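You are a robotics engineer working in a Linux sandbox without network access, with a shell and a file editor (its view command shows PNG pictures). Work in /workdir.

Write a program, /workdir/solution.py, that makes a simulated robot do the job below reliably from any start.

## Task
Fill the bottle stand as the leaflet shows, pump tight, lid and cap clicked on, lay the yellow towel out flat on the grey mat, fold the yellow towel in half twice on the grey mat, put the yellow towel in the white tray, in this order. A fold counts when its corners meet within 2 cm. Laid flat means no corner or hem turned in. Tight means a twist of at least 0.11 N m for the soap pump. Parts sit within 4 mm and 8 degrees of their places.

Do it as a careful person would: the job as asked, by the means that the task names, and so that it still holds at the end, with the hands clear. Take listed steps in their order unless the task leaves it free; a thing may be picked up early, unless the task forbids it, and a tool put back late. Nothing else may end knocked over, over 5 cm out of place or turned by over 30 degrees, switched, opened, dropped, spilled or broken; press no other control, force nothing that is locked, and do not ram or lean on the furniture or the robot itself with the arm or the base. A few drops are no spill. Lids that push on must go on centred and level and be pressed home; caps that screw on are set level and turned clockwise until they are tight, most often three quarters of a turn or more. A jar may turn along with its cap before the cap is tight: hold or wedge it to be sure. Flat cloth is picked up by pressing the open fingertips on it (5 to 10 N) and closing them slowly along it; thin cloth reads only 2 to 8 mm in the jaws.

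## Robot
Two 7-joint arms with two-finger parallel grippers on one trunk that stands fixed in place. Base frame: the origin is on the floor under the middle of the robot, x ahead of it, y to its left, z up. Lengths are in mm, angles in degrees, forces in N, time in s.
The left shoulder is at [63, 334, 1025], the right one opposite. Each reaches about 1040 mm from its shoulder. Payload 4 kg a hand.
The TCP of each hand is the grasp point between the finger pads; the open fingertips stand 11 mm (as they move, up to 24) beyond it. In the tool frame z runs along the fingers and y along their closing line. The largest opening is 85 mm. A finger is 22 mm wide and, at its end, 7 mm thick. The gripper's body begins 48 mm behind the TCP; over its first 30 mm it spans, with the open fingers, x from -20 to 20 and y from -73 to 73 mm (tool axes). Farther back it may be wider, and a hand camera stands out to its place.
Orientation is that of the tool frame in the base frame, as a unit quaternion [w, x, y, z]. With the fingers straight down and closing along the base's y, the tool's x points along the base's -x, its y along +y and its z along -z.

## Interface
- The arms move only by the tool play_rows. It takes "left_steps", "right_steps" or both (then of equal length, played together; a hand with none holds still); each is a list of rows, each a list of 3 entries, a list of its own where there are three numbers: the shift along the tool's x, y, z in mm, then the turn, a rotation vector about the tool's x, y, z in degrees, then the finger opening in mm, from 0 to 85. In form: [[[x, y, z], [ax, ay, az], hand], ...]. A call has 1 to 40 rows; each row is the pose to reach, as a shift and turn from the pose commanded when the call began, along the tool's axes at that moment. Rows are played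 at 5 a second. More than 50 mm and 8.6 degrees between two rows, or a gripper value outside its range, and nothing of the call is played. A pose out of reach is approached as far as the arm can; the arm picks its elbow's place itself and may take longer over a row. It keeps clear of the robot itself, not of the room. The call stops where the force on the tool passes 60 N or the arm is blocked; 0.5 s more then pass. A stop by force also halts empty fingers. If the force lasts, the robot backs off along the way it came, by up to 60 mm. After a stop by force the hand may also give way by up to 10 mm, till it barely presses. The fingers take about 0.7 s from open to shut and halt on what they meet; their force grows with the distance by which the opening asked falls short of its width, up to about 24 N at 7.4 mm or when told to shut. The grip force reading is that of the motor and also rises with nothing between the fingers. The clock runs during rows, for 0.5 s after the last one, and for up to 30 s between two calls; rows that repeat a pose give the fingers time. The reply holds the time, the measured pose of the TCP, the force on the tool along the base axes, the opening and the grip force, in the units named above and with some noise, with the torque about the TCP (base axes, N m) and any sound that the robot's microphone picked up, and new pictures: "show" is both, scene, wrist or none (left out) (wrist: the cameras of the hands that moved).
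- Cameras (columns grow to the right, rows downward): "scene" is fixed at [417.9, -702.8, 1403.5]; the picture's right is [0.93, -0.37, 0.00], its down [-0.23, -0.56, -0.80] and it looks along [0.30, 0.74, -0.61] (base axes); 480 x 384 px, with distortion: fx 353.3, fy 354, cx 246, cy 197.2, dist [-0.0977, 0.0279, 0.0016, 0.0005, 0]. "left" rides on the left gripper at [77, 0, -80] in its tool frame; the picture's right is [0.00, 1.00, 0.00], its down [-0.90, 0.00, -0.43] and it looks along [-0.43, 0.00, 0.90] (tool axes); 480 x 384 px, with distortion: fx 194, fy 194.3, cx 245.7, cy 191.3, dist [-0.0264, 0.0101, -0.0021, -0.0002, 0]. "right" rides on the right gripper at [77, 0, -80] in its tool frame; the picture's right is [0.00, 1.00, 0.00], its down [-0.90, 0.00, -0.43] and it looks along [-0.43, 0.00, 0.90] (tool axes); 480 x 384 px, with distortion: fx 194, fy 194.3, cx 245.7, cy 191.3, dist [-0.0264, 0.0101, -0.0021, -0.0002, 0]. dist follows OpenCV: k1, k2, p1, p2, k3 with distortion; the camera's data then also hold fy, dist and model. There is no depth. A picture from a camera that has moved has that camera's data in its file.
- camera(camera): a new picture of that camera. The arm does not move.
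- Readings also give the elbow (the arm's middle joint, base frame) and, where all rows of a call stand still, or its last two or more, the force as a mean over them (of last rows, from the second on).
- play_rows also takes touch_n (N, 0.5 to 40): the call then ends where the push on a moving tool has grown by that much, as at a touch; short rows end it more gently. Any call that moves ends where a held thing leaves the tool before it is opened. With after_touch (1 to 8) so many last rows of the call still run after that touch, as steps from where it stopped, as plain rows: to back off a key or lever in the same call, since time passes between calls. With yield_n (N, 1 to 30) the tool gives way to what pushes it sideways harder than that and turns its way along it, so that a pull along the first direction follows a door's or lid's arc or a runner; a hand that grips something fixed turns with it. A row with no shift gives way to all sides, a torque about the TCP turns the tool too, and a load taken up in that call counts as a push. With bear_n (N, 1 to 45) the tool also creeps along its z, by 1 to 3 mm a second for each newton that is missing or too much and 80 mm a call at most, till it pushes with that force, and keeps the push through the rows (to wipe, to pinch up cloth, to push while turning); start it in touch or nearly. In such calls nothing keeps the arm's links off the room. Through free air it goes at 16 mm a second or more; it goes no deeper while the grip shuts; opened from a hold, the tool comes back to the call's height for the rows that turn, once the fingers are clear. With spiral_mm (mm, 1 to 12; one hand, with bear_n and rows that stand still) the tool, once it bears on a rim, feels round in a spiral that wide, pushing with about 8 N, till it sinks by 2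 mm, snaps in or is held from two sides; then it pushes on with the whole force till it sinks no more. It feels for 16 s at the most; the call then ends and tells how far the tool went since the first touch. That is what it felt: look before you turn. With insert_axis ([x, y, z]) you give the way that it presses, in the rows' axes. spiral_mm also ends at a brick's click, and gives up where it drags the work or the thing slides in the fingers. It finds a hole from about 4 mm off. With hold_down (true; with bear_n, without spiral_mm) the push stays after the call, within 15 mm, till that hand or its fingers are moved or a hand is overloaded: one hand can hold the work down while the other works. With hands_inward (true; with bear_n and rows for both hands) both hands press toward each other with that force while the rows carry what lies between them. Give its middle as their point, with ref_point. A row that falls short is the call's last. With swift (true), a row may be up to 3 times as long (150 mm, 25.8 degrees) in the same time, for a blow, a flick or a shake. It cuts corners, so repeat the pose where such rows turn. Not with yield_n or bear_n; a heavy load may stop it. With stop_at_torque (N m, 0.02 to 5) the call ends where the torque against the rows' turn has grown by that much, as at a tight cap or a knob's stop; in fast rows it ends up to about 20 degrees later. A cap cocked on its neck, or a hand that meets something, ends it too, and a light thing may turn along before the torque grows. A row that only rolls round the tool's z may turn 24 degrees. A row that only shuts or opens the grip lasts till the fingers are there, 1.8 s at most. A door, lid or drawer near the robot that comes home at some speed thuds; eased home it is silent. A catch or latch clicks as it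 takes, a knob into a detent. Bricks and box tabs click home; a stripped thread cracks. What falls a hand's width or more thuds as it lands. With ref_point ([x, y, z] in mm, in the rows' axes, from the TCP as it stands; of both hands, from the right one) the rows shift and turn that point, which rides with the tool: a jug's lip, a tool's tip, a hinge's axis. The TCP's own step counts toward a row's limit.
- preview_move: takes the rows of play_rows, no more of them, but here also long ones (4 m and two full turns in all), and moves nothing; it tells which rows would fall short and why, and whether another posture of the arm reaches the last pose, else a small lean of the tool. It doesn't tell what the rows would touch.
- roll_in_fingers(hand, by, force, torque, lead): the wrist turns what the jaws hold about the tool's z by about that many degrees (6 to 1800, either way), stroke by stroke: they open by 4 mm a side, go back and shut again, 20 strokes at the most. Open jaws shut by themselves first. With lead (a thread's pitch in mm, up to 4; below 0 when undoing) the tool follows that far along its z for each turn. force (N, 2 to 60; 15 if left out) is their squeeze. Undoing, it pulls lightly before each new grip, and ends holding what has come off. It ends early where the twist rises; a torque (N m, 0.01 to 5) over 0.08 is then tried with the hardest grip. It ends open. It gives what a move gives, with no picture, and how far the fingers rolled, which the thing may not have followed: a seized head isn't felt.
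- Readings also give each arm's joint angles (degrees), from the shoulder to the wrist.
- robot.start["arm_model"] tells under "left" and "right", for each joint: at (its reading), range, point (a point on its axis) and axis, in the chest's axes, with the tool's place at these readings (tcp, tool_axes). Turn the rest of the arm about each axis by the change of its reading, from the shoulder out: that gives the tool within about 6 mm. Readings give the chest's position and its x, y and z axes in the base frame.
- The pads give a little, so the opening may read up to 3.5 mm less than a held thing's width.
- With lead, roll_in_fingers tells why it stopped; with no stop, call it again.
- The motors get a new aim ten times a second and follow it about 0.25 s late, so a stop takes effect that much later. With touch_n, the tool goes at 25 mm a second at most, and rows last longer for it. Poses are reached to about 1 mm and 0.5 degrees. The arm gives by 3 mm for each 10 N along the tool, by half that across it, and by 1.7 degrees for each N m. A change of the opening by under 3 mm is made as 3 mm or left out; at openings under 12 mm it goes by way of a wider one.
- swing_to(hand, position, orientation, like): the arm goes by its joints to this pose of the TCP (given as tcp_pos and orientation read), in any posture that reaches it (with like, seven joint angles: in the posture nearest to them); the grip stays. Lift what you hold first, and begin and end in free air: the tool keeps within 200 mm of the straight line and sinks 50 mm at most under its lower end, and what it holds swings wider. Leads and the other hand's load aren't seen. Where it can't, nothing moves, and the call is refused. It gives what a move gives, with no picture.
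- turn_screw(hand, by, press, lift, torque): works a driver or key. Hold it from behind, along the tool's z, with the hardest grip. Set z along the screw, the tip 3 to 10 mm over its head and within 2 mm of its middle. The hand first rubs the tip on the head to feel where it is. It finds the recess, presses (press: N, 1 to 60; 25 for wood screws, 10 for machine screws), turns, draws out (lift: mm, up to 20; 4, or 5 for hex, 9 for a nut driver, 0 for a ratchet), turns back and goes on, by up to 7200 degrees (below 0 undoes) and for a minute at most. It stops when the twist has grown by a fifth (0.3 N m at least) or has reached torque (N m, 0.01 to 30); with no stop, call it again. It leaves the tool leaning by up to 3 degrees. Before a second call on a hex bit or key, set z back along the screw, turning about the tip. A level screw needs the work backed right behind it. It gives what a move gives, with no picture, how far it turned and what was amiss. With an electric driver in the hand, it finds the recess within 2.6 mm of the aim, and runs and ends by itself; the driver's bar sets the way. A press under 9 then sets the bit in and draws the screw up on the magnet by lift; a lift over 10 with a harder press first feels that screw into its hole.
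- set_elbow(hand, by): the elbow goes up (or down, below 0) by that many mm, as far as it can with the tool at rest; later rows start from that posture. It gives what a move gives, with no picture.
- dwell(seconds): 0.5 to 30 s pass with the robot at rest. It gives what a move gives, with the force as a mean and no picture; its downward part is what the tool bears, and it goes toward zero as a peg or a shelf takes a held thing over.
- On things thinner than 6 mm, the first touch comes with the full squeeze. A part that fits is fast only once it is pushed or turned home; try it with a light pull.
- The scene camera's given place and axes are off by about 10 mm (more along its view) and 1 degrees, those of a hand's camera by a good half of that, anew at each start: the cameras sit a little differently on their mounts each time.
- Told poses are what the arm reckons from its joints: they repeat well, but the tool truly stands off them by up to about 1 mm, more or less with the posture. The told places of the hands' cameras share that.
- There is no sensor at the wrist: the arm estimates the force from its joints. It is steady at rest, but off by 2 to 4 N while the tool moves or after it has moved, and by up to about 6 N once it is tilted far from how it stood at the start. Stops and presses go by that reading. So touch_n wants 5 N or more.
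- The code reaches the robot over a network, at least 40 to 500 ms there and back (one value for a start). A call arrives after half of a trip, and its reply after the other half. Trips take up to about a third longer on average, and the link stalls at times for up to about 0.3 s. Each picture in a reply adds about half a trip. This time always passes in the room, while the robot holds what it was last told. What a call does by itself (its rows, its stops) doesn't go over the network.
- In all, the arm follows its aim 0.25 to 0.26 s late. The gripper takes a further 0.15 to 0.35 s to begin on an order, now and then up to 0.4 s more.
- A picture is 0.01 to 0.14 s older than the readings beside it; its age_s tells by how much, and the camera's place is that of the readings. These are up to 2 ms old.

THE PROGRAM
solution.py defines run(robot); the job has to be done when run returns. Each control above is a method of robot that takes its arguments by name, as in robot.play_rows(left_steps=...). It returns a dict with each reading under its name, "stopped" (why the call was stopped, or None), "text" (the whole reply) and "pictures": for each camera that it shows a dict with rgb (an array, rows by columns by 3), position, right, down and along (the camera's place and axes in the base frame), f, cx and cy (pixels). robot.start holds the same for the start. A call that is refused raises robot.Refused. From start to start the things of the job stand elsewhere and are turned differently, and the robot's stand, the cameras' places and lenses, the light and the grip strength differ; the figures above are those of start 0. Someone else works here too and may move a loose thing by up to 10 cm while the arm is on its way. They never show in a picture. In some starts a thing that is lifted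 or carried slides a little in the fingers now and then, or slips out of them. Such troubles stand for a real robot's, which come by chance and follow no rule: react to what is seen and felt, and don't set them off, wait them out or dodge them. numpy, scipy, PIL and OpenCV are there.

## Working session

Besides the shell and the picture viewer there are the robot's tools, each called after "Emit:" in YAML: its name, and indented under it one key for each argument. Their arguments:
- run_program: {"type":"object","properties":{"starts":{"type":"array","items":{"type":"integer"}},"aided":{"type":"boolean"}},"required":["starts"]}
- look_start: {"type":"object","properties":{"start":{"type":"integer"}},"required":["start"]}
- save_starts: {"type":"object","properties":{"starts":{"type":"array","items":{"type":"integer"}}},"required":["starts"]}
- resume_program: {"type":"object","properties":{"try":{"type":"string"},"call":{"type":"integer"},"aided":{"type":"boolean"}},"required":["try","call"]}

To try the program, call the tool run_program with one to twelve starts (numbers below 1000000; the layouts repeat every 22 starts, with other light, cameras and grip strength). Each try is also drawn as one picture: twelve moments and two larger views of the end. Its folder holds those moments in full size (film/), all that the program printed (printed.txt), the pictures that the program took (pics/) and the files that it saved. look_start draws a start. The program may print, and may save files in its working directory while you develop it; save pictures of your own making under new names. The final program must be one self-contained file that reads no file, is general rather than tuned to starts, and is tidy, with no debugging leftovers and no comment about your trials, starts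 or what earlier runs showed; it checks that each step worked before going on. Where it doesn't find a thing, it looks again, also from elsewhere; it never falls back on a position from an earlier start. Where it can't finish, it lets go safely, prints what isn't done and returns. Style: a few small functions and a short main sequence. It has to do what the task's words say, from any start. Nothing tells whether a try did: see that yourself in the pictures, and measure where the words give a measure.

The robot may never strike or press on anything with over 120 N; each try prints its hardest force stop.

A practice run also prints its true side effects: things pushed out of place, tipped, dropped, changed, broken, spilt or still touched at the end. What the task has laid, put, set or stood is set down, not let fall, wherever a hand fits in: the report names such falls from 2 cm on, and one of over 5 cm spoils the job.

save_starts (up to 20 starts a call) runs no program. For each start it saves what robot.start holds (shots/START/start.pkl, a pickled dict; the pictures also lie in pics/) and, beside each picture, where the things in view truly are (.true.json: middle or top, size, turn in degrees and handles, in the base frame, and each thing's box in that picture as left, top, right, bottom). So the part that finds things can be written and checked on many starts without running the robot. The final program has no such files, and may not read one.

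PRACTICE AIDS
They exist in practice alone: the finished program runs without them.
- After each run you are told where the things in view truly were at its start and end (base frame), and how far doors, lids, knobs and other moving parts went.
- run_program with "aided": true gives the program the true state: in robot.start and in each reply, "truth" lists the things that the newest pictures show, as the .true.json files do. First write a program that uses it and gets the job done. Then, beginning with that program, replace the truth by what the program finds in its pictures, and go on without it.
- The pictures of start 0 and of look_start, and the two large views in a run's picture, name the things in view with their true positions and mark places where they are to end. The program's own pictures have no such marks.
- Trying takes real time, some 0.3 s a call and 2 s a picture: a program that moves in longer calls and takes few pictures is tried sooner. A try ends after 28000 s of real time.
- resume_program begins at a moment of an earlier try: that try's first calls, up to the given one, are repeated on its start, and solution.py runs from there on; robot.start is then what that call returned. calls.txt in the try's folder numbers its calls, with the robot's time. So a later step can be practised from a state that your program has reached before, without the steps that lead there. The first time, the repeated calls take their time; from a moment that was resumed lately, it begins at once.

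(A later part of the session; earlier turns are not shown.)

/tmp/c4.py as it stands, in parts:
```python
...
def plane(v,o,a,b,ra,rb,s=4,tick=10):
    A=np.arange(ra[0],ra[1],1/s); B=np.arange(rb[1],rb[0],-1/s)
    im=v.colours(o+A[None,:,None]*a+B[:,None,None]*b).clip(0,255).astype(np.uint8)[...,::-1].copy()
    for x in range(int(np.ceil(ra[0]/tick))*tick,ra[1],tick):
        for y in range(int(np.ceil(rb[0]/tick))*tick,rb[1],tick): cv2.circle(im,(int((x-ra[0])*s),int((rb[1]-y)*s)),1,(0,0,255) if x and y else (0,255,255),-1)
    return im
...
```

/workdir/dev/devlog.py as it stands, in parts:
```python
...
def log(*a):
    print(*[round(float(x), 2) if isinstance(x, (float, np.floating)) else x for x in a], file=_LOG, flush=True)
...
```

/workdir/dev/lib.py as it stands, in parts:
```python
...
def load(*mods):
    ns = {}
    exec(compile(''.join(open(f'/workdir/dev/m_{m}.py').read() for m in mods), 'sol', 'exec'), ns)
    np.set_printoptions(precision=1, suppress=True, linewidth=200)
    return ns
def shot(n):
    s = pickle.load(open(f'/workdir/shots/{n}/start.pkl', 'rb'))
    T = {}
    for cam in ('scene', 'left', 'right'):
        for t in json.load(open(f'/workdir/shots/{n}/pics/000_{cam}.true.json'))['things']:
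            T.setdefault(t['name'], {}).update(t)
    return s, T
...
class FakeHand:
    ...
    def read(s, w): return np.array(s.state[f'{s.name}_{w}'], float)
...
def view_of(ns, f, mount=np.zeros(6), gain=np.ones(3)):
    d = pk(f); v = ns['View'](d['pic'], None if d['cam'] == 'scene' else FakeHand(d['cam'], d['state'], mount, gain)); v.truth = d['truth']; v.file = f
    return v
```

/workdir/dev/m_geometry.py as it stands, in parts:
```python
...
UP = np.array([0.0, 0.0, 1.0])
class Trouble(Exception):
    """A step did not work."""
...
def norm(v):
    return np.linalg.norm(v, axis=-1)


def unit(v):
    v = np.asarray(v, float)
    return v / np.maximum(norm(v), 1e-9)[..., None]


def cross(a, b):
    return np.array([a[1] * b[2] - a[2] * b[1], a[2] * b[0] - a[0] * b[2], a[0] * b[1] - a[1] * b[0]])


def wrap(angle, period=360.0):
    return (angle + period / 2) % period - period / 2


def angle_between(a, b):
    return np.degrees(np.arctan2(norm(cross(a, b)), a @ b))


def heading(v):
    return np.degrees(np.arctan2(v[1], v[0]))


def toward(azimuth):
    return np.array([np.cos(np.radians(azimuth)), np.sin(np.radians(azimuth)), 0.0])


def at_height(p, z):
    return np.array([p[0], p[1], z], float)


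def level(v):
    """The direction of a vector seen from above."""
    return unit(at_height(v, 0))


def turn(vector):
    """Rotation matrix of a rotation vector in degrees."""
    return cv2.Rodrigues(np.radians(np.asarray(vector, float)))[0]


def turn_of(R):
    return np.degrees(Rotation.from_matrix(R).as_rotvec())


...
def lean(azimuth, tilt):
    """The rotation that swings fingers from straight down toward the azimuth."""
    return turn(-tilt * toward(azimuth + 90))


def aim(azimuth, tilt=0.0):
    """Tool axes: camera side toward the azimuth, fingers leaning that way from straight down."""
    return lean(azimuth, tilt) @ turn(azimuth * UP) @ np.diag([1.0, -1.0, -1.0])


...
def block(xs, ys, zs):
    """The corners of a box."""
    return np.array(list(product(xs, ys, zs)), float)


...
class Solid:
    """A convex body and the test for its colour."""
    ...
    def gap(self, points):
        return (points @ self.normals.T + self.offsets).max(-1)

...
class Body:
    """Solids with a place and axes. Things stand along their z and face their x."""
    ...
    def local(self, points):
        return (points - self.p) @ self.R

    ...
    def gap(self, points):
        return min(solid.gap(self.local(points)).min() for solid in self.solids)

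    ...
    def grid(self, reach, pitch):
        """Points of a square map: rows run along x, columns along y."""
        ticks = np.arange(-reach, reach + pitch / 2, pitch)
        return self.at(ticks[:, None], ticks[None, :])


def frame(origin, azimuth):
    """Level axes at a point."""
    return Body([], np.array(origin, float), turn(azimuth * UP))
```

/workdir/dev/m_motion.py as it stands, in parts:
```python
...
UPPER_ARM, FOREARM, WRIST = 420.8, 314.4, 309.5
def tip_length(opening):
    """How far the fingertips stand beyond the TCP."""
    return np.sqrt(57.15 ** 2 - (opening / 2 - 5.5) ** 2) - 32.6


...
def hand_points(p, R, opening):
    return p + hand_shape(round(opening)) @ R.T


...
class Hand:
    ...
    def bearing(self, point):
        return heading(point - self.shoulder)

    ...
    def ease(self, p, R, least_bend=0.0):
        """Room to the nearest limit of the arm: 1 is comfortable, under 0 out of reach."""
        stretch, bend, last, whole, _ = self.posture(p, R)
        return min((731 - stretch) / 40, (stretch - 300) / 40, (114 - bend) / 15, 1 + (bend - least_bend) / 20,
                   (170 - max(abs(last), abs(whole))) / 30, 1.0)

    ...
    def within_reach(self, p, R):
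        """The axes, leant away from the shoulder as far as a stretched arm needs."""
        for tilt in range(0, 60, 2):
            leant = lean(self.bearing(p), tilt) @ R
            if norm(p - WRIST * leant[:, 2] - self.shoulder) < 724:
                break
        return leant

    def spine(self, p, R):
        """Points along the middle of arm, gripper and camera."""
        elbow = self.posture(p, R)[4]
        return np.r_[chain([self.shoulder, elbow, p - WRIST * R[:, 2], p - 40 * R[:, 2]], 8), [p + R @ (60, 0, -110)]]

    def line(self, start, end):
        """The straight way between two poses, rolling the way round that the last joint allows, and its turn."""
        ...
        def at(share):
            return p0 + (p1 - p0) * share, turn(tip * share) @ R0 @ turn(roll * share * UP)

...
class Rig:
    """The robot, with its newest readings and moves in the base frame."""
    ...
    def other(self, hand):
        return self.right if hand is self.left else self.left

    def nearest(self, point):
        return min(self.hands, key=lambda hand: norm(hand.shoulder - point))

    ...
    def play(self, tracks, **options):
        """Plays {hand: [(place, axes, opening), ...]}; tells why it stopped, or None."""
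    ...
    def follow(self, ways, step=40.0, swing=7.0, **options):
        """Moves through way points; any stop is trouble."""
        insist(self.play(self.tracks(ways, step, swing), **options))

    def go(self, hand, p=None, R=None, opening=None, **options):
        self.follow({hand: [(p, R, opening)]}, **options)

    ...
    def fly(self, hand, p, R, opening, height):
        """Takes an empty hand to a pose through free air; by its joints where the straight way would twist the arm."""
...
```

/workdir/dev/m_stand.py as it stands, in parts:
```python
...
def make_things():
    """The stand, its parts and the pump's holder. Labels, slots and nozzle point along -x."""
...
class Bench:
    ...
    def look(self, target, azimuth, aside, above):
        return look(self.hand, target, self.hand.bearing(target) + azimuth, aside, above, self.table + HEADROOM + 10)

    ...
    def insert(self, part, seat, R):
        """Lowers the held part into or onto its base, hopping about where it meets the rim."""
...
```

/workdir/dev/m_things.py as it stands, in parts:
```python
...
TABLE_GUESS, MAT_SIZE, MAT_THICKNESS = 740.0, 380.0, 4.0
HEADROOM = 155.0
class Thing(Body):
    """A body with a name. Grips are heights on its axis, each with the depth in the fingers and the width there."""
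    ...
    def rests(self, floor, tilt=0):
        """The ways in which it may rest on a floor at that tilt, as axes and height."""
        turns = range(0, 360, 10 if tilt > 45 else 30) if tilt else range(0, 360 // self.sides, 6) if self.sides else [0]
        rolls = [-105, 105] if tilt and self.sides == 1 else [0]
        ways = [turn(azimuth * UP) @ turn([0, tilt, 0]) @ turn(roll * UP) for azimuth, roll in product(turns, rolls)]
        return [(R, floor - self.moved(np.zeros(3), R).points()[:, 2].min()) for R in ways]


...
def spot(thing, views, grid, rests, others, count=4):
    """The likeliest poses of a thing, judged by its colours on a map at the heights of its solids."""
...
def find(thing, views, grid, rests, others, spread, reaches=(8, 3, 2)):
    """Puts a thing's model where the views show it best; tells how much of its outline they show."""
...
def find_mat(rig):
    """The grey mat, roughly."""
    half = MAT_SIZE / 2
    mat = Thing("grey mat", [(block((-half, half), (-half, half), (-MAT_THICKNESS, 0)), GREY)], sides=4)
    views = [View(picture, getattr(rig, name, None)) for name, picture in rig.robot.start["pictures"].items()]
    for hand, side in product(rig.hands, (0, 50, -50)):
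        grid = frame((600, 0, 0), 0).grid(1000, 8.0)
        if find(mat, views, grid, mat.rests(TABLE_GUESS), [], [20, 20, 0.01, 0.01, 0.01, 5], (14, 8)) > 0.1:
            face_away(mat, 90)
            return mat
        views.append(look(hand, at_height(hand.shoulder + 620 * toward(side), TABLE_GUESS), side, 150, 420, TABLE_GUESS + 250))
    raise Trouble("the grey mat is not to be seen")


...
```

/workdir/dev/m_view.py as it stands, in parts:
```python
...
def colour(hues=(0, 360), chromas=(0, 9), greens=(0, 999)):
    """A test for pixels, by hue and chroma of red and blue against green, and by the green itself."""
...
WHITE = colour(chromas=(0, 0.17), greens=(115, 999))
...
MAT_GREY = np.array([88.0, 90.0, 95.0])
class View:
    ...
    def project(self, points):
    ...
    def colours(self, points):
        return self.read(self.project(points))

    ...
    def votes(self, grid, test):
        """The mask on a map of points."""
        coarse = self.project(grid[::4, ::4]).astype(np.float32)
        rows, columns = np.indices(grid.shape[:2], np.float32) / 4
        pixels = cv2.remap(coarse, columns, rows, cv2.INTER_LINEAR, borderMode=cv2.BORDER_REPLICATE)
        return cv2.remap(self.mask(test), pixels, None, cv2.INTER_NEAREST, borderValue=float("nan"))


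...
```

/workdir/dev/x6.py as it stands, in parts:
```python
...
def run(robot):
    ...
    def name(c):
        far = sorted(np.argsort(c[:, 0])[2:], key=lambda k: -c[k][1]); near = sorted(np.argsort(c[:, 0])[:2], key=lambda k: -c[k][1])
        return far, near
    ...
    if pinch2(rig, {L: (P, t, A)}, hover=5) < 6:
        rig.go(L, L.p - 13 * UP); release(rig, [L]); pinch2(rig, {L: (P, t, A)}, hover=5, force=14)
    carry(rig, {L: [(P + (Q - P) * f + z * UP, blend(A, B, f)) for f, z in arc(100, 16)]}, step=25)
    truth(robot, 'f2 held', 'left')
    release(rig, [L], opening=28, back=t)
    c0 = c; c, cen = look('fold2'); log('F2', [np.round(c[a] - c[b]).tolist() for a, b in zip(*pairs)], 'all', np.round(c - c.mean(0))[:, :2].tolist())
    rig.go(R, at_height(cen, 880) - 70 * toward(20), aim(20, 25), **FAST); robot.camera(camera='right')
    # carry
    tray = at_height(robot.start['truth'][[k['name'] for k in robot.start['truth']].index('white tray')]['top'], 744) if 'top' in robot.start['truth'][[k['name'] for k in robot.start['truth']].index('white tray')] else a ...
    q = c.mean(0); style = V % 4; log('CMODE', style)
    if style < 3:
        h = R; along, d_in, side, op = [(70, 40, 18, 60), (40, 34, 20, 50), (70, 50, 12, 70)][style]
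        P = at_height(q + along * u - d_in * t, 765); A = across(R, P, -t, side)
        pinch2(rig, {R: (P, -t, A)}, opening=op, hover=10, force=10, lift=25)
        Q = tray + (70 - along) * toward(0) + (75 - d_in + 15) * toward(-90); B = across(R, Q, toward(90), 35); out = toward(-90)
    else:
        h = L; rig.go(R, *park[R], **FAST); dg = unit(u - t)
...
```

```bash
cd /workdir; cat > dev/m_towel.py <<'E'


# ---------------------------------------------------------------- the towel

HEM_EDGE, PLAIN_EDGE = 292.0, 312.0
PIXEL = 2.0
YELLOW = colour((255, 300), (0.7, 9), (30, 999))
Corner = namedtuple("Corner", "p inward hem score")
Pinch = namedtuple("Pinch", "point axes opening sweep")
K = dict(drag_inset=36, twist=1, lay_tilt=25, lay_inset=33, d1=34, k1=9, side1=16, apex1=90, end1=10, open1=24, lean1=0, slow=1,
         d2=40, k2=12, along2=70, lean2=10, apex2=100, end2=14, open2=28, s3=28, force=8, retreat=1.0)


def reddish(rgb):
    return rgb[..., 0] > 135


class Cloth:
    """The towel's outline as the views show it on a map, and the corners on it."""

    def __init__(self, views, plane):
        self.plane, grid = plane, plane.grid(640, PIXEL)
        yellow, bright = (np.fmin.reduce([view.votes(grid, test) for view in views]) for test in (YELLOW, reddish))
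        self.yellow, unseen = ndimage.binary_opening(yellow > 0), np.isnan(yellow)
        cloth = self.yellow | (bright > 0) & (ndimage.distance_transform_edt(~self.yellow) < 5)
        cloth = cv2.morphologyEx(cloth.astype(np.uint8), cv2.MORPH_CLOSE, np.ones((5, 5), np.uint8))
        ring = max(cv2.findContours(cloth, cv2.RETR_EXTERNAL, cv2.CHAIN_APPROX_NONE)[0], key=cv2.contourArea, default=None)
        self.area = 0.0 if ring is None else cv2.contourArea(ring) * PIXEL ** 2
        self.whole, self.corners = False, []
        if self.area > 3000:
            columns, rows = ring[:, 0].T
            self.whole = ndimage.binary_dilation(unseen, iterations=2)[rows, columns].mean() < 0.02
            points = grid[np.r_[rows, rows[0]], np.r_[columns, columns[0]]]
            run = np.r_[0, np.cumsum(norm(np.diff(points, axis=0)))]
            self.ring = np.stack([np.interp(np.arange(0, run[-1], PIXEL), run, c) for c in points.T], -1)
            self.middle = grid[cv2.drawContours(np.zeros_like(cloth), [ring], 0, 1, -1) > 0].mean(0)
            self.corners = sorted(self.find_corners(), key=lambda corner: -corner.score)

    def share_yellow(self, points):
        rows, columns = np.clip((self.plane.local(points)[:, :2] + 640) / PIXEL, 0, len(self.yellow) - 1).round().astype(int).T
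        return self.yellow[rows, columns].mean()

    def find_corners(self):
        """Bends of the outline; the towel's own corners are square and sharp, with the white hem along one arm."""
        ring = self.ring
        back, ahead = (unit(np.roll(ring, shift, 0) - ring) for shift in (15, -15))
        bend = np.where(np.cross(ahead, back)[:, 2] > 0, (back * ahead).sum(1), -1)
        for k in np.nonzero((bend > -0.7) & (bend == ndimage.maximum_filter1d(bend, 25, mode="wrap")))[0]:
            arms = [ring[(k + side * np.arange(4, 26)) % len(ring)] for side in (1, -1)]
            ways = [unit(arm[11:].mean(0) - arm[:11].mean(0)) for arm in arms]
            along = np.linalg.lstsq(np.c_[ways[0], -ways[1]], arms[1].mean(0) - arms[0].mean(0), rcond=None)[0][0]
            p = arms[0].mean(0) + along * ways[0]
            white = [1 - self.share_yellow(arm[3:] + 3 * side * cross(UP, way)) for arm, way, side in zip(arms, ways, (1, -1))]
            score = 1 - abs(angle_between(*ways) - 90) / 45 - norm(p - ring[k]) / 30 - 0.5 * (1 - abs(white[0] - white[1]))
            yield Corner(p if norm(p - ring[k]) < 12 else ring[k], unit(back[k] + ahead[k]), ways[np.argmax(white)], score)

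    def edge(self, first, second):
        """The length that the towel's edge has between two of its corners."""
        way = unit(second.p - first.p)
        return HEM_EDGE if abs(first.hem @ way) + abs(second.hem @ way) > 1 else PLAIN_EDGE

    def flat(self):
        """The four corners in turn if the towel lies out to its full size, else None."""
        corners = sorted(self.corners[:4], key=lambda corner: heading(corner.p - self.middle))
        if len(corners) < 4 or min(corner.score for corner in corners) < 0.2:
            return None
        short = [self.edge(corners[k - 1], corners[k]) - norm(corners[k].p - corners[k - 1].p) for k in range(4)]
        skew = norm(corners[0].p - corners[2].p) - norm(corners[1].p - corners[3].p)
        log('FLAT', np.array(short), skew, self.area / HEM_EDGE / PLAIN_EDGE)
        if max(short) < 14 and abs(skew) < 16 and self.area > 0.94 * HEM_EDGE * PLAIN_EDGE:
            return np.array([corner.p for corner in corners])
        return None


def tips_at(point, R, opening=0):
    """The place of the TCP that has the fingertips astride a point, their lowest edge at its height."""
    return point - tip_length(opening) * R[:, 2] + 9 * np.clip(8 * R[2, 0], -1, 1) * R[:, 0] + abs(R[2, 1]) * opening / 2 * UP


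def pinch_axes(hand, point, azimuth, least=0):
    """Axes with the camera toward the azimuth that lean, both fingertips level, as little as the arm's reach allows."""
    for tilt in sorted(range(-40, 57, 2), key=lambda tilt: abs(tilt - least)):
        R = aim(azimuth, tilt)
        if norm(tips_at(point + 30 * UP, R) - WRIST * R[:, 2] - hand.shoulder) < 722:
            break
    return R


def held_way(hand, steps):
    """Poses of the tool that take pinched cloth through points, each with the camera's azimuth there."""
    way = []
    for point, azimuth in steps:
        R = hand.within_reach(point + 30 * UP, aim(azimuth))
        way.append((tips_at(point, R), R))
    return way


def arc(start, end, apex):
    """Points on the way of an edge that is folded over."""
    return [start + (end - start) * share + rise * apex * UP
            for share, rise in ((0.1, 0.5), (0.35, 1), (0.6, 1), (0.88, 0.5), (1, 0))]


class Laundry:
    """The towel and its tray. A plan is {hand: (pinch, way)}."""

    def __init__(self, rig, mat, stand, obstacles):
        self.rig, self.mat, self.obstacles, self.top = rig, mat, obstacles, mat.p[2]
        self.side = np.sign(mat.local(stand.p)[1])
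        self.spot = frame(mat.at(-14, -16 * self.side), heading(mat.R[:, 0]))
        self.where, self.spurned = mat.at(150, -260 * self.side), []
        self.tray = Thing("white tray", [(block((-115, 115), (-115, 115), (21, 25)), WHITE)], sides=4)

    def stow(self, *hands):
        for hand in hands:
            if norm(hand.p - hand.rest[0]) > 20:
                self.rig.fly(hand, *hand.rest, 85, self.top + 190)

    def views(self, target, above=330):
        hand = self.rig.nearest(target)
        self.stow(self.rig.other(hand))
        return [look(hand, target, hand.bearing(target) + side, 70, above, self.top + HEADROOM) for side in (-30, 30)]

    def see(self, height=3, above=330):
        """The towel, from where it was last, else from other places."""
        places = [self.mat.at(0, 0), self.mat.at(100, -330 * self.side), self.mat.at(-100, -350 * self.side), self.mat.at(200, 0)]
        for place in places + places:
            cloth = Cloth(self.views(self.where, above), frame(self.mat.p + height * UP, heading(self.mat.R[:, 0])))
            self.where, above = at_height(cloth.middle, self.top) if cloth.area > 3000 else place, 360
            if cloth.whole:
                self.note(cloth)
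                return cloth
        raise Trouble("the towel is not to be seen")

    # Handling

    def rate(self, plan):
        """How well the arms can follow a plan: 1 is with ease, under 0 not at all."""
        poses = {hand: [(tips_at(pinch.point, pinch.axes, pinch.opening), pinch.axes), *way] for hand, (pinch, way) in plan.items()}
        scores = [4 * hand.ease(p, R, 25) for hand in plan for p, R in poses[hand]]
        if min(scores) > 0:
            for hand, (pinch, _) in plan.items():
                points = np.concatenate([hand_points(p, R, pinch.opening) for p, R in poses[hand]])
                scores += [(body.gap(points) - 4) / 20 for body in self.obstacles]
            for first, second in zip(*poses.values()) if len(plan) > 1 else []:
                spines = [hand.spine(*pose) for hand, pose in zip(plan, (first, second))]
                scores.append((norm(spines[0][:, None] - spines[1]).min() - 110) / 60)
        tilt = max(angle_between(R[:, 2], -UP) for hand in plan for _, R in (poses[hand][0], poses[hand][-1]))
        return min(0.6, *scores) - 0.004 * tilt

    def pinch(self, plan):
        """Presses the open fingers on the cloth, shuts them and lifts a little; tells what each hand holds."""
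        rig = self.rig
        self.stow(*(hand for hand in rig.hands if hand not in plan or len(plan) > 1 and norm(hand.p - plan[rig.other(hand)][0].point) < 350))
        for hand, ((point, R, opening, sweep), _) in plan.items():
            p = tips_at(point, R, opening)
            rig.fly(hand, p + 30 * UP, R, opening, self.top + 170)
            rig.go(hand, p + 3 * UP, R, step=15)
            shares = [0, 0, 0, 0.2, 0.4, 0.6, 0.8, 1, 1, 1] if sweep.any() and K['slow'] else [0, 0, 0, 1, 1]
            rig.play({hand: [(hand.p + share * sweep, hand.R, opening * (1 - share)) for share in shares]},
                     bear_n=K['force'], insert_axis=(-UP @ hand.R).tolist())
        rig.play({hand: [(hand.p + lift * UP, hand.R, 0) for lift in (8, 16, 16)] for hand in plan})
        log('PINCH', {hand.name: float(hand.read("width")) for hand in plan})
        return np.array([hand.read("width") for hand in plan])

    def carry(self, plan):
        self.rig.follow({hand: [(p, R, 0) for p, R in way] for hand, (_, way) in plan.items()}, step=28)
        log('HELD', {hand.name: float(hand.read("width")) for hand in plan})

    def release(self, hands, opening, away=0 * UP):
        """Opens the fingers and draws them off the cloth."""
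        self.rig.play({hand: [(hand.p + abs(hand.R[2, 1]) * opening / 2 * UP, hand.R, opening)] * 5 for hand in hands})
        self.rig.follow({hand: [(p, hand.within_reach(p, hand.R), None) for p in (
            hand.p + 15 * away + 2 * UP, hand.p + 35 * away + 7 * UP, hand.p + 45 * away + 35 * UP, hand.p + 45 * away + 80 * UP)]
            for hand in hands})

    # Laying out

    def lays(self, cloth, corners):
        """Plans that lift the towel by two neighbouring corners and lay it down backward, with their worth."""
        for first, second in product(corners, repeat=2):
            along = level(second.p - first.p)
            body = cross(UP, along) * np.sign(cross(UP, along) @ first.inward)
            if (not 210 < norm(second.p - first.p) < 330 or first.inward @ unit(body + along) < 0.75
                    or second.inward @ unit(body - along) < 0.75):
                continue
            points = [corner.p + K['lay_inset'] * corner.inward for corner in (first, second)]
            start, span = np.mean(points, 0), cloth.edge(first, second) / 2 - 24
            length = HEM_EDGE + PLAIN_EDGE - cloth.edge(first, second) - 23
            for way in (self.spot.R @ toward(azimuth) for azimuth in range(0, 360, 90)):
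                twist = wrap(heading(way) - heading(body))
                end = self.spot.p - (length - 23) / 2 * way
                top = end + (length + 25) * way + (length + 45) * UP
                steps = [(start + (top - start) * (0.25, 0.25, 0.4), 0.2), (start + (top - start) * (0.6, 0.6, 0.8), 0.6), (top, 1), (top, 1),
                         (end + 5 * way + 28 * UP, 1), (end - 5 * way + 18 * UP, 1), (end + 7 * UP, 1)]
                plan = {}
                for hand, point, side in zip(self.rig.hands, points, (-1, 1)):
                    azimuth = hand.bearing(point)
                    plan[hand] = (Pinch(point, pinch_axes(hand, point, azimuth, K['lay_tilt']), 44, 0 * UP),
                                  held_way(hand, [(middle + side * span * turn(share * twist * UP) @ along, azimuth + share * twist)
                                                  for middle, share in steps]))
                if abs(twist) < 135:
                    yield min(first.score, second.score) + 1 - abs(twist) / 500 + 0.1 * way @ self.spot.R[:, 0], plan, (first, second)

    def drags(self, cloth, corners):
        """Plans that draw the towel by one corner across the mat, lifting it clear first where it lies in the way."""
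        end, way = self.spot.at(-126, 130 * self.side), self.spot.R @ unit([1, -self.side, 0])
        for corner, hand, aside in product(corners, self.rig.hands, (0, 45, -45, 90, -90)):
            point, twist = corner.p + K['drag_inset'] * corner.inward, wrap(heading(way) - heading(corner.inward))
            azimuth = hand.bearing(point) + aside
            if (point - end) @ way > 250 and abs(twist) < 80:
                twist = twist if K['twist'] else 11
                steps = [(point + 30 * UP, 0), (point + (end - point) * 0.4 + 105 * UP, 0.6)]
            else:
                top = end + 390 * way + 420 * UP
                steps = [(point + (top - point) * (share, share, share ** 0.6), share) for share in (0.15, 0.4, 0.7, 1, 1)]
            steps += [(end + 8 * way + 45 * UP, 1), (end - 8 * way + 25 * UP, 1), (end + 9 * UP, 1)]
            plan = {hand: (Pinch(point, pinch_axes(hand, point, azimuth), 48, 0 * UP),
                           held_way(hand, [(p, azimuth + share * twist) for p, share in steps]))}
            yield corner.score - abs(twist) / 400 - abs(aside) / 600, plan, (corner,)

    def flatten(self):
        """Lays the towel out on the mat till all of it is seen to lie flat there; gives its corners."""
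        spurned = []
        for _ in range(24):
            cloth = self.see()
            quad = cloth.flat()
            if quad is not None and abs(self.spot.local(quad)[:, :2]).max() < 178:
                return quad
            corners = [corner._replace(score=corner.score - 0.6 * sum(norm(corner.p - p) < 25 for p in spurned)) for corner in cloth.corners]
            plans = [*self.lays(cloth, [corner for corner in corners if corner.score > 0.3]), *self.drags(cloth, corners)]
            for worth, plan, taken in sorted(plans, key=lambda choice: -choice[0]):
                if self.rate(plan) > 0:
                    break
            else:
                raise Trouble("no corner of the towel is within reach")
            log('PLAN', 'lay' if len(plan) > 1 else 'drag', worth, self.rate(plan), [(h.name, c.p[:2].round().tolist()) for h, c in zip(plan, taken)],
                [way[-1][0].round().tolist() for _, way in plan.values()])
            try:
                widths = self.pinch(plan)
                bad = [corner.p for corner, width in zip(taken, widths) if width < 2 or width > 6.2 and worth > 0]
                spurned = spurned + bad if bad else []
                if not bad:
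                    self.carry(plan)
                    self.where = self.spot.p
            except Trouble as trouble:
                log('TROUBLE', trouble)
            self.release(plan, 44)
        raise Trouble("the towel does not lie flat")

    # Folding

    def fold_plans(self, hand, start, end, reach, lean_in, apex):
        """Ways for a hand to pinch across the edge at the start and to lay that edge down at the end."""
        way = level(end - start)
        for azimuth in heading(way) + 90, heading(way) - 90:
            point = start + (reach[0] - 22) * way
            pinch = Pinch(point, lean(heading(way), lean_in) @ pinch_axes(hand, point, azimuth), 44, 22 * way)
            yield pinch, held_way(hand, [(p, azimuth) for p in arc(start + reach[0] * way, end - reach[1] * way, apex)])

    def fold_once(self, quad):
        """Folds the flat towel with both hands; gives the corners that should now bound it, the open side first."""
        choices = []
        for k, step in product(range(4), (1, -1)):
            a, b, c, d = (quad[(k + step * n) % 4] for n in range(4))
            inset, way = K['side1'] * level(b - a), level(c + d - a - b)
            for left, right in product(*(list(self.fold_plans(hand, start + side * inset, end + side * inset + K['end1'] * UP,
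                                                              (K['d1'], K['d1'] - K['k1']), K['lean1'], K['apex1']))
                                         for hand, start, end, side in zip(self.rig.hands, (a, b), (d, c), (1, -1)))):
                plan = dict(zip(self.rig.hands, (left, right)))
                choices.append((self.rate(plan) + 0.1 * way @ self.spot.R[:, 0], plan, way, np.array([d, c, (b + c) / 2, (a + d) / 2])))
        worth, plan, way, half = max(choices, key=lambda choice: choice[0])
        log('PLAN fold1', worth, heading(way), [round(heading(p.axes[:, 0])) for p, _ in plan.values()])
        if worth < -0.1:
            raise Trouble("the towel does not lie within reach of both hands")
        try:
            if self.pinch(plan).min() < 2:
                raise Trouble("the fingers missed the towel")
            self.carry(plan)
        finally:
            self.release(plan, K['open1'], way * K['retreat'])
        self.where = half.mean(0)
        return half

    def fold_twice(self, half):
        """Folds the halved towel with one hand; gives the corners that should now bound it, the towel's own first."""
        choices = []
        for hand, (a, b, c, d) in product(self.rig.hands, (half, half[[1, 0, 3, 2]])):
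            inset, way = K['along2'] * level(c + d - a - b), level(b - a)
            quarter = np.array([b, c, (c + d) / 2, (a + b) / 2])
            onward = max(self.rate(plan) for plan in self.lifts(quarter))
            for plan in self.fold_plans(hand, a + inset, b + inset + (6 + K['end2']) * UP, (K['d2'], K['d2'] - K['k2']), K['lean2'], K['apex2']):
                choices.append((self.rate({hand: plan}) + min(0, onward), {hand: plan}, way, quarter))
        worth, plan, way, quarter = max(choices, key=lambda choice: choice[0])
        log('PLAN fold2', worth, heading(way), [(h.name, round(heading(p.axes[:, 0]))) for h, (p, _) in plan.items()])
        if worth < -0.1:
            raise Trouble("the towel does not lie within reach")
        try:
            if self.pinch(plan).min() < 6:
                raise Trouble("the fingers missed a layer of the towel")
            self.carry(plan)
        finally:
            self.release(plan, K['open2'], way * K['retreat'])
        self.where = quarter.mean(0)
        return quarter

    def lifts(self, quarter, tray=None):
        """Plans that take the folded towel by the place where its corners meet and, given the tray, lay it in there."""
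        inward = unit(level(quarter[1] - quarter[0]) + level(quarter[3] - quarter[0]))
        point = at_height(quarter[0] + K['s3'] * inward, self.top)
        for hand, azimuth in product(self.rig.hands, (heading(inward), heading(-inward))):
            pinch = Pinch(point, pinch_axes(hand, point, azimuth), 85, 0 * UP)
            if tray is None:
                yield {hand: (pinch, [])}
            for way in (tray.R @ toward(a) for a in range(45, 360, 90)) if tray else []:
                twist, end = wrap(heading(way) - heading(inward)), at_height(tray.p, self.top) - (106 - K['s3']) * way
                lifted, top = point + 110 * inward + 240 * UP, end + 185 * way + 240 * UP
                steps = [(point + 20 * inward + 70 * UP, 0), (lifted, 0), *((lifted + (top - lifted) * s, s) for s in (0.25, 0.5, 0.75, 1, 1)),
                         (top - 5 * way - 45 * UP, 1), (end + 40 * way + 70 * UP, 1), (end + 12 * UP, 1)]
                yield {hand: (pinch, held_way(hand, [(p, azimuth + share * twist) for p, share in steps]))}

    def find_tray(self):
        for target in (self.mat.at(-80, -350 * self.side), self.mat.at(80, -420 * self.side), self.mat.at(-80, -520 * self.side)):
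            views = self.views(target)
            if find(self.tray, views, frame(target, 0).grid(400, 6.0), [(R, self.top - MAT_THICKNESS) for R, _ in self.tray.rests(0)], [],
                    [10, 10, 0.01, 0.01, 0.01, 5], (10, 4, 2)) > 0.3:
                return self.tray
        raise Trouble("the white tray is not to be seen")

    def put_away(self, quarter, tray):
        plan = max(self.lifts(quarter, tray), key=lambda plan: self.rate(plan) - 0.001 * sum(
            norm(turn_of(way[-1][1] @ pinch.axes.T)) for pinch, way in plan.values()))
        log('PLAN tray', self.rate(plan), [(h.name, round(heading(p.axes[:, 0])), w[-1][0].round().tolist()) for h, (p, w) in plan.items()])
        try:
            if self.pinch(plan).min() < 6:
                raise Trouble("the fingers missed a layer of the towel")
            self.carry(plan)
        finally:
            self.release(plan, 70)
        self.where = at_height(tray.p, self.top)

    def note(self, cloth):
        pass
E
cat > /tmp/t2.py <<'E'
import sys,time; sys.path.insert(0,'/workdir/dev')
from lib import *
ns=load('geometry','motion','view','things','stand','towel'); ns['log']=lambda *a: out.append(a); globals().update(ns)
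files=[f'/workdir/runs/007_start{s}/v/002_right.pkl' for s in (1,13)]+[f'/workdir/runs/011_start{s}/v/011_right.pkl' for s in (10,13,20,3)]+[f'/workdir/runs/012_start{s}/v/011_right.pkl' for s in (0,10,13,20)]+[f'/workdir/runs/011_start13/v/{n}_right.pkl' for n in ('021','032')]
ims=[]
for f in files:
    out=[]
    v=view_of(ns,f); pl=frame((715,90,747),0)
    g=MAT_GREY/np.median(v.colours(np.array([[880,250,744.],[885,200,744],[890,100,744],[700,-90,744],[800,-90,744],[890,0,744]])),0) if '007' not in f else np.ones(3)
    v=view_of(ns,f,gain=np.clip(g,0.8,1.4)); t0=time.time(); c=Cloth([v],pl); q=c.flat()
    T=next(t for t in v.truth if t['name']=='yellow towel'); oc=np.array(T['own_corners'])
    print(f[14:],T['lies_open'],c.whole,round(c.area/292/312,2),q is not None,[(round(k.score,2),int(norm(oc[:,:2]-k.p[:2]).min())) for k in c.corners], out and out[0][1:3], round(time.time()-t0,2), norm(oc-np.roll(oc,1,0)))
    im=np.ascontiguousarray(np.clip(v.rgb,0,255).astype(np.uint8)[...,::-1])
    cv2.polylines(im,[v.project(c.ring).astype(np.int32)],True,(0,0,255),1)
    for k in c.corners:
        a,b=v.project(np.array([k.p,k.p+36*k.inward])).astype(int); cv2.line(im,tuple(a),tuple(b),(255,0,0) if k.score>0.3 else (0,0,0),2)
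    ims.append(im[:290,60:])
cv2.imwrite('/workdir/viz/a.png',cv2.resize(np.vstack([np.hstack(ims[i:i+4]) for i in range(0,12,4)]),None,fx=.75,fy=.75))
E
python3 /tmp/t2.py
```

```text
007_start1/v/002_right.pkl 0.36 False 0.44 False [(np.float64(0.94), 6), (np.float64(0.63), 104), (np.float64(0.23), 10), (np.float64(0.1), 114), (np.float64(-0.41), 105)] [] 0.17 [153.8  92.1 234.5 229.2]
007_start13/v/002_right.pkl 0.37 False 0.42 False [(np.float64(0.87), 7), (np.float64(0.64), 4), (np.float64(-0.18), 112), (np.float64(-1.44), 50)] [] 0.06 [154.3  91.2 229.  199.6]
011_start10/v/011_right.pkl 0.53 False 0.51 False [(np.float64(0.83), 11), (np.float64(0.2), 64), (np.float64(0.15), 14), (np.float64(-0.04), 50), (np.float64(-0.43), 55)] [] 0.05 [236.1  94.  245.  271.7]
011_start13/v/011_right.pkl 0.97 True 0.99 False [(np.float64(0.75), 3), (np.float64(0.58), 6), (np.float64(0.56), 6), (np.float64(0.46), 7)] (array([-10.5,   3.3,   0.1,  -8.2]), np.float64(-24.49783343865829)) 0.05 [301.5 287.  308.7 296.3]
011_start20/v/011_right.pkl 0.96 True 1.05 False [(np.float64(0.93), 12), (np.float64(0.69), 4), (np.float64(0.6), 8), (np.float64(-0.03), 17)] [] 0.06 [305.  290.  310.1 289.2]
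011_start3/v/011_right.pkl 0.93 True 0.91 False [(np.float64(0.8), 12), (np.float64(0.66), 1), (np.float64(0.56), 27), (np.float64(0.51), 4)] (array([24.4, 24.6, -8.1,  9.4]), np.float64(-5.409893813308088)) 0.05 [240.  292.1 311.3 284.5]
012_start0/v/011_right.pkl 0.88 True 0.86 False [(np.float64(0.84), 1), (np.float64(0.66), 11), (np.float64(0.6), 4), (np.float64(0.49), 4), (np.float64(-0.88), 46)] (array([ 63.3,  24.5, -12.7,  20.7]), np.float64(-10.424422635914084)) 0.05 [232.4 293.3 314.3 274.2]
012_start10/v/011_right.pkl 0.68 True 0.68 False [(np.float64(0.73), 10), (np.float64(0.69), 2), (np.float64(0.61), 56), (np.float64(0.58), 8), (np.float64(0.02), 117)] (array([-82.9, -21.1,  86.9, 236.8]), np.float64(157.91772331920956)) 0.05 [306.8  99.5 317.2 206.5]
012_start13/v/011_right.pkl 0.79 True 0.81 False [(np.float64(0.88), 3), (np.float64(0.53), 5), (np.float64(0.44), 6), (np.float64(-0.83), 2)] [] 0.05 [282.4 294.  314.4 218.4]
012_start20/v/011_right.pkl 0.88 True 0.95 False [(np.float64(0.63), 14), (np.float64(0.45), 7), (np.float64(0.42), 3), (np.float64(0.31), 11)] (array([ 69.3, -12.2, -28. ,  -3. ]), np.float64(-27.92038829304704)) 0.05 [239.9 294.7 306.2 279.6]
011_start13/v/021_right.pkl 0.97 True 1.0 False [(np.float64(0.86), 5), (np.float64(0.57), 5), (np.float64(0.57), 7), (np.float64(-0.27), 13)] [] 0.05 [302.1 289.5 318.1 291. ]
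011_start13/v/032_right.pkl 0.51 False 0.52 False [(np.float64(0.72), 7), (np.float64(0.67), 9), (np.float64(0.61), 132), (np.float64(0.36), 131)] (array([ -6.9, 154.3, -40.3, 137.7]), np.float64(4.716038749102722)) 0.05 [298.2  26.9 290.   18.9]
```

View /workdir/viz/a.png

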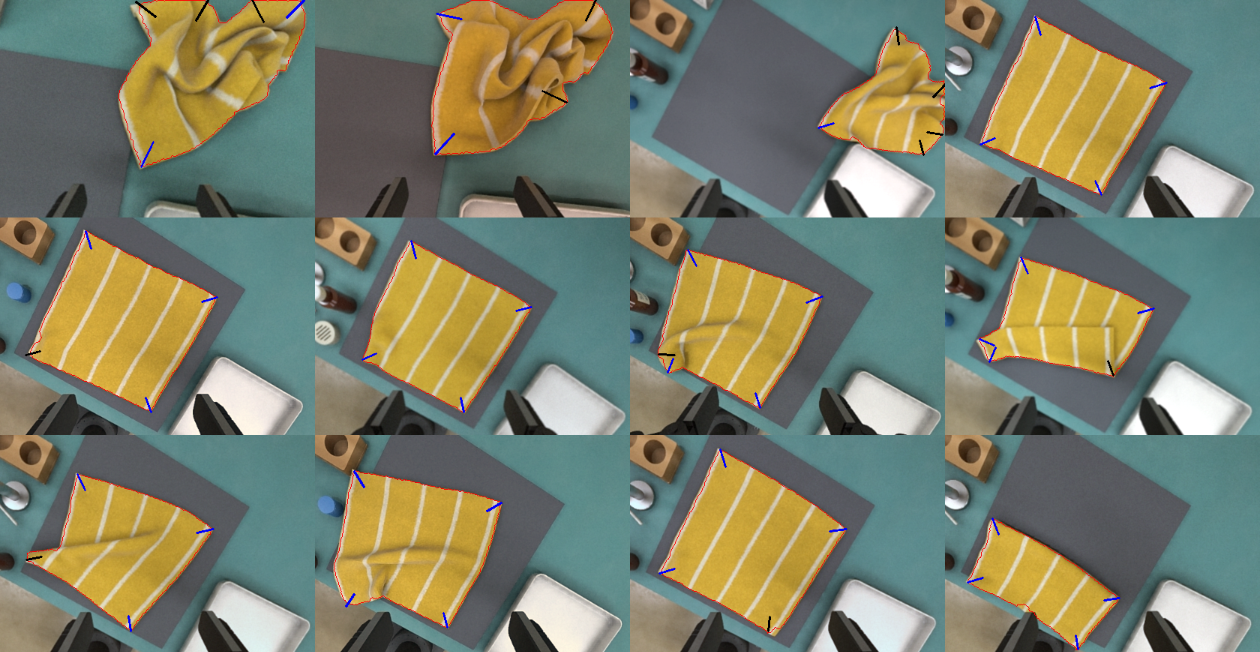

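```bash
cd /workdir; cat > /tmp/t3.py <<'E'
import sys,time; sys.path.insert(0,'/workdir/dev')
from lib import *
ns=load('geometry','motion','view','things','stand','towel'); ns['log']=lambda *a: None; globals().update(ns)
ims=[]
for f in ('011_start13/v/021_right.pkl','011_start20/v/011_right.pkl','011_start13/v/044_right.pkl'):
    v=view_of(ns,'/workdir/runs/'+f); g=frame((715,70,747 if '044' not in f else 760),180).grid(210,1.0)
    im=v.colours(g); ims.append(np.clip(im,0,255).astype(np.uint8)[...,::-1])
    if '044' not in f: print(np.c_[np.arange(10,70,3),im[250,10:70:3]].astype(int).tolist())
cv2.imwrite('/workdir/viz/a.png',np.hstack(ims))
E
python3 /tmp/t3.py
```

```text
[[10, 100, 90, 91], [13, 104, 92, 94], [16, 103, 94, 94], [19, 105, 94, 94], [22, 104, 93, 93], [25, 102, 92, 92], [28, 99, 89, 88], [31, 99, 84, 77], [34, 166, 134, 101], [37, 243, 205, 164], [40, 245, 209, 173], [43, 242, 195, 141], [46, 229, 171, 81], [49, 231, 169, 59], [52, 236, 173, 56], [55, 238, 173, 58], [58, 234, 170, 56], [61, 235, 170, 56], [64, 234, 170, 54], [67, 241, 176, 60]]
[[10, 78, 87, 101], [13, 77, 82, 87], [16, 165, 165, 145], [19, 203, 207, 194], [22, 205, 209, 197], [25, 194, 190, 147], [28, 186, 168, 87], [31, 191, 168, 69], [34, 195, 172, 68], [37, 200, 176, 72], [40, 193, 170, 66], [43, 196, 172, 70], [46, 196, 172, 68], [49, 197, 174, 69], [52, 193, 170, 68], [55, 192, 170, 68], [58, 194, 171, 67], [61, 195, 171, 68], [64, 192, 170, 67], [67, 192, 170, 67]]
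```

View /workdir/viz/a.png

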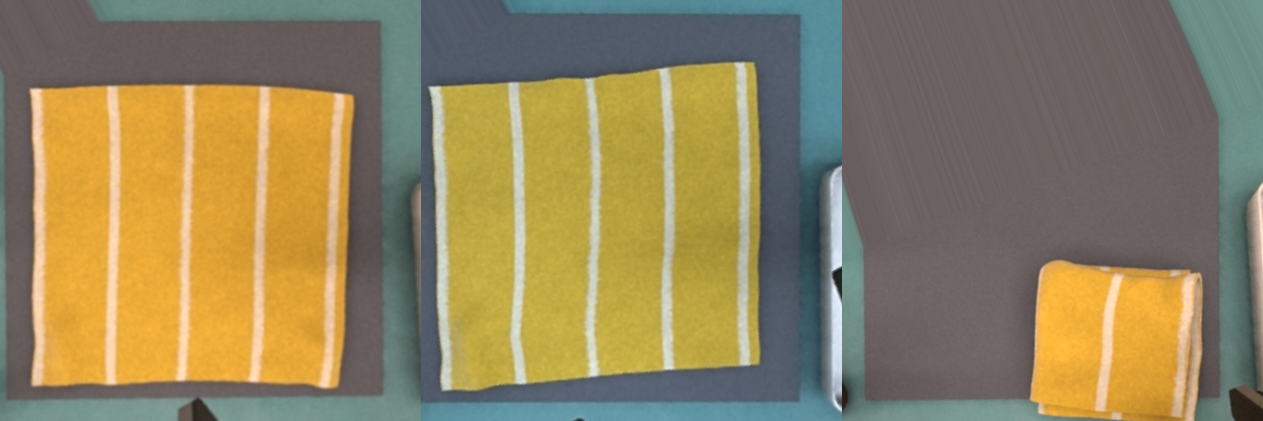

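```bash
cd /workdir; python3 - <<'E'
s=open('dev/m_towel.py').read()
s=s.replace("(ndimage.distance_transform_edt(~self.yellow) < 5)","(ndimage.distance_transform_edt(~self.yellow) < 8.5)")
s=s.replace("""            white = [1 - self.share_yellow(arm[3:] + 3 * side * cross(UP, way)) for arm, way, side in zip(arms, ways, (1, -1))]""",
"""            white = [1 - min(self.share_yellow(arm[6:] + depth * side * cross(UP, way)) for depth in (5, 9, 12))
                     for arm, way, side in zip(arms, ways, (1, -1))]""")
s=s.replace("abs(skew) < 16","abs(skew) < 20")
open('dev/m_towel.py','w').write(s)
E
sed -i 's/(round(k.score,2),/(round(float(k.score),2),/' /tmp/t2.py; python3 /tmp/t2.py | cut -c1-200
```

```text
007_start1/v/002_right.pkl 0.36 False 0.44 False [(0.95, 6), (0.73, 104), (0.42, 5), (-0.06, 114), (-0.58, 105)] [] 0.13 [153.8  92.1 234.5 229.2]
007_start13/v/002_right.pkl 0.37 False 0.43 False [(0.92, 5), (0.86, 3), (-0.14, 112), (-1.49, 50)] [] 0.05 [154.3  91.2 229.  199.6]
011_start10/v/011_right.pkl 0.53 False 0.52 False [(0.87, 8), (0.22, 10), (0.04, 50), (-0.28, 54), (-0.32, 63), (-1.25, 99)] [] 0.05 [236.1  94.  245.  271.7]
011_start13/v/011_right.pkl 0.97 True 1.0 False [(0.95, 1), (0.87, 6), (0.85, 6), (0.82, 4)] (array([ 6. ,  3.2, -3.6, -8.8]), np.float64(-23.316392146813143)) 0.05 [301.5 287.  308.7 296.3]
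011_start20/v/011_right.pkl 0.96 True 1.06 False [(0.94, 16), (0.86, 8), (0.84, 4), (0.7, 15)] (array([ -8.5, -11.6, -12.8, -12.3]), np.float64(-25.08149278491379)) 0.06 [305.  290.  310.1 289.2]
011_start3/v/011_right.pkl 0.93 True 0.92 False [(0.9, 1), (0.88, 6), (0.82, 4), (0.6, 27)] (array([24.4,  3.9,  5.1,  8.2]), np.float64(-0.6216309961541242)) 0.05 [240.  292.1 311.3 284.5]
012_start0/v/011_right.pkl 0.88 True 0.87 False [(0.88, 4), (0.86, 4), (0.7, 8), (0.66, 1)] (array([83.4,  4.5,  4.4, 20.8]), np.float64(-8.440052547194966)) 0.05 [232.4 293.3 314.3 274.2]
012_start10/v/011_right.pkl 0.68 True 0.69 False [(0.94, 5), (0.89, 7), (0.79, 8), (0.62, 55), (0.26, 118)] (array([-85.1,  -4.3,  82.2, 235.7]), np.float64(165.17564052922305)) 0.05 [306.8  99.5 317.
012_start13/v/011_right.pkl 0.79 True 0.81 False [(0.94, 0), (0.8, 6), (0.7, 5), (-0.61, 2)] [] 0.05 [282.4 294.  314.4 218.4]
012_start20/v/011_right.pkl 0.88 True 0.97 False [(0.87, 4), (0.86, 7), (0.71, 19), (0.58, 17)] (array([ 73.4, -12.9, -13.4, -11.9]), np.float64(-25.940616377187553)) 0.06 [239.9 294.7 306.2 279.6]
011_start13/v/021_right.pkl 0.97 True 1.01 True [(0.94, 3), (0.84, 5), (0.83, 2), (0.72, 4)] (array([ 8. , -2.4, -9.1, -6.3]), np.float64(-8.231955967011345)) 0.06 [302.1 289.5 318.1 291. ]
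011_start13/v/032_right.pkl 0.51 False 0.53 False [(0.92, 8), (0.72, 132), (0.48, 133), (0.08, 13)] [] 0.05 [298.2  26.9 290.   18.9]
```

```bash
cd /workdir; cat > /tmp/t4.py <<'E'
import sys,time,types; sys.path.insert(0,'/workdir/dev')
from lib import *
ns=load('geometry','motion','view','things','stand','towel'); ns['log']=lambda *a: print('   ',*a); globals().update(ns)
for n in (0,5,18):
    s,T=shot(n); rig=Rig(types.SimpleNamespace(start=s))
    mat=frame(T['grey mat']['top'],T['grey mat']['yaw']+90)
    things=make_things(); stand,soap,jar,gargle,cap,lid,pump,holder=things
    stand.p=at_height(mat.at(45,323),740); stand.R=mat.R
    for t,o in ((soap,(0,65,6)),(jar,(0,-2.5,6)),(gargle,(0,-69,6)),(cap,(0,-69,74)),(pump,(0,65,95))): t.p=stand.place(np.array(o,float)); t.R=mat.R
    leaflet=Body([Solid(np.r_[block((88, 400), (-230, 230), [0]), block((230, 400), (-230, 230), [260])])],stand.p,stand.R)
    W=Laundry(rig,mat,stand,[stand,soap,jar,gargle,cap,pump,leaflet]); print('START',n)
    quad=np.array([W.spot.at(a*146,b*156,3) for a,b in ((-1,-1),(1,-1),(1,1),(-1,1))])
    cs=[Corner(q,level(W.spot.p-q),mat.R[:,0],0.9) for q in quad]
    cl=Cloth.__new__(Cloth)
    t0=time.time()
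    for w,plan,tk in W.lays(cl,cs):
        r=W.rate(plan)
        if r>-0.3: print(' lay',[[k is c for c in cs].index(True) for k in tk],round(w,2),round(r,2),[way[-1][0].round().tolist() for _,way in plan.values()])
    print(time.time()-t0); t0=time.time()
    oc=np.array(T['yellow towel']['own_corners'][3]); oc[2]=747
    for c in cs+[Corner(oc,level(np.array(T['yellow towel']['centre'])-oc),mat.R[:,0],0.9)]:
        print(' drag',[(list(plan)[0].name[0],round(float(w),2),round(float(W.rate(plan)),2)) for w,plan,tk in W.drags(cl,[c]) if W.rate(plan)>0])
    print(time.time()-t0); t0=time.time()
    W.pinch=lambda plan: np.array([9.]); W.carry=lambda plan: print('      ',[(h.name,p.point.round().tolist(),round(angle_between(p.axes[:,2],-UP)),w[-1][0].round().tolist(),round(angle_between(w[-1][1][:,2],-UP))) for h,(p,w) in plan.items()]); W.release=lambda *a: None
    half=W.fold_once(quad); print(time.time()-t0); t0=time.time()
    qu=W.fold_twice(half); print(time.time()-t0); t0=time.time()
    W.put_away(qu,frame(T['white tray']['top'],T['white tray']['yaw'])); print(time.time()-t0)
E
python3 /tmp/t4.py 2>&1 | cut -c1-220
```

```text
START 0
 lay [0, 1] 1.82 0.38 [[568.0, 196.0, 775.0], [568.0, -48.0, 775.0]]
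 lay [1, 0] 1.82 -0.23 [[568.0, -48.0, 775.0], [566.0, 196.0, 775.0]]
 lay [2, 1] 1.72 -0.12 [[821.0, -53.0, 774.0], [569.0, -49.0, 775.0]]
 lay [2, 1] 1.8 0.04 [[829.0, 205.0, 776.0], [825.0, -58.0, 777.0]]
 lay [2, 1] 1.72 -0.23 [[569.0, 197.0, 775.0], [816.0, 196.0, 770.0]]
 lay [2, 3] 1.82 0.1 [[568.0, 196.0, 775.0], [568.0, -48.0, 775.0]]
0.786665678024292
 drag [('l', 0.67, 0.6), ('l', 0.6, 0.6), ('l', 0.6, 0.6), ('l', 0.52, 0.6), ('l', 0.52, 0.19), ('r', 0.67, 0.58), ('r', 0.6, 0.58), ('r', 0.6, 0.58), ('r', 0.52, 0.58)]
 drag [('l', 0.38, 0.43), ('r', 0.38, 0.49), ('r', 0.38, 0.07)]
 drag [('l', 0.68, 0.06)]
 drag [('l', 0.9, 0.6), ('l', 0.82, 0.6), ('l', 0.82, 0.6), ('l', 0.75, 0.6), ('l', 0.75, 0.6), ('r', 0.9, 0.57), ('r', 0.82, 0.56), ('r', 0.82, 0.56)]
 drag [('l', 0.85, 0.49), ('l', 0.77, 0.42), ('l', 0.77, 0.42), ('r', 0.85, 0.55), ('r', 0.77, 0.53), ('r', 0.77, 0.53)]
1.0680816173553467
    PLAN fold1 0.3004831195778691 0.0 [90, 90]
       [('left', [567.0, 214.0, 747.0], 0, [818.0, 213.0, 781.0], 10), ('right', [567.0, -66.0, 747.0], 0, [815.0, -61.0, 781.0], 18)]
0.4543800354003906
    PLAN fold2 0.528 -90.0 [('left', 0)]
       [('left', [777.0, 212.0, 747.0], 10, [779.0, -50.0, 793.0], 18)]
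0.1662731170654297
    PLAN tray 0.43999999999999995 [('left', -45, [685.0, -325.0, 780.0])]
       [('left', [827.0, -62.0, 744.0], 30, [685.0, -325.0, 780.0], 40)]
0.23687481880187988
START 5
 lay [0, 1] 1.82 0.49 [[568.0, -4.0, 775.0], [568.0, -248.0, 775.0]]
 lay [2, 1] 1.72 -0.26 [[813.0, -245.0, 767.0], [569.0, -249.0, 775.0]]
 lay [2, 1] 1.8 -0.14 [[823.0, 6.0, 777.0], [829.0, -258.0, 776.0]]
 lay [2, 1] 1.72 -0.29 [[569.0, -3.0, 775.0], [823.0, 2.0, 774.0]]
 lay [2, 3] 1.82 -0.14 [[568.0, -4.0, 775.0], [568.0, -248.0, 775.0]]
0.7313878536224365
 drag [('r', 0.67, 0.6), ('r', 0.6, 0.6), ('r', 0.6, 0.6), ('r', 0.52, 0.6)]
 drag [('r', 0.38, 0.54), ('r', 0.38, 0.09)]
 drag [('r', 0.6, 0.05)]
 drag [('r', 0.9, 0.6), ('r', 0.82, 0.6), ('r', 0.82, 0.6), ('r', 0.75, 0.6), ('r', 0.75, 0.6)]
 drag [('r', 0.88, 0.53), ('r', 0.81, 0.49), ('r', 0.81, 0.49)]
0.8289663791656494
    PLAN fold1 0.4483312503122652 0.0 [90, 90]
       [('left', [567.0, 14.0, 747.0], 0, [814.0, 8.0, 781.0], 20), ('right', [567.0, -266.0, 747.0], 0, [818.0, -265.0, 781.0], 10)]
0.4396500587463379
    PLAN fold2 0.43199999999999994 -90.0 [('left', 3)]
       [('left', [777.0, 12.0, 747.0], 19, [772.0, -243.0, 790.0], 42)]
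0.16539764404296875
    PLAN tray 0.528 [('right', 135, [680.0, -491.0, 780.0])]
       [('right', [827.0, -262.0, 744.0], 18, [680.0, -491.0, 780.0], 0)]
0.28895139694213867
START 18
 lay [0, 3] 1.72 -0.18 [[473.0, -329.0, 775.0], [658.0, -521.0, 775.0]]
0.6360805034637451
 drag [('r', 0.67, 0.6), ('r', 0.6, 0.6), ('r', 0.52, 0.54)]
 drag [('r', 0.38, 0.21), ('r', 0.3, 0.6), ('r', 0.3, 0.6)]
 drag []
 drag [('r', 0.9, 0.6), ('r', 0.82, 0.6), ('r', 0.82, 0.54), ('r', 0.75, 0.6), ('r', 0.75, 0.6)]
 drag [('r', 0.85, 0.6), ('r', 0.78, 0.6), ('r', 0.78, 0.6), ('r', 0.7, 0.6), ('r', 0.7, 0.6)]
0.8151876926422119
    PLAN fold1 -0.9322457504983644 -135.0 [-45, 135]
Traceback (most recent call last):
  File "/tmp/t4.py", line 25, in <module>
    half=W.fold_once(quad); print(time.time()-t0); t0=time.time()
  File "sol", line 1428, in fold_once
Trouble: the towel does not lie within reach of both hands
```

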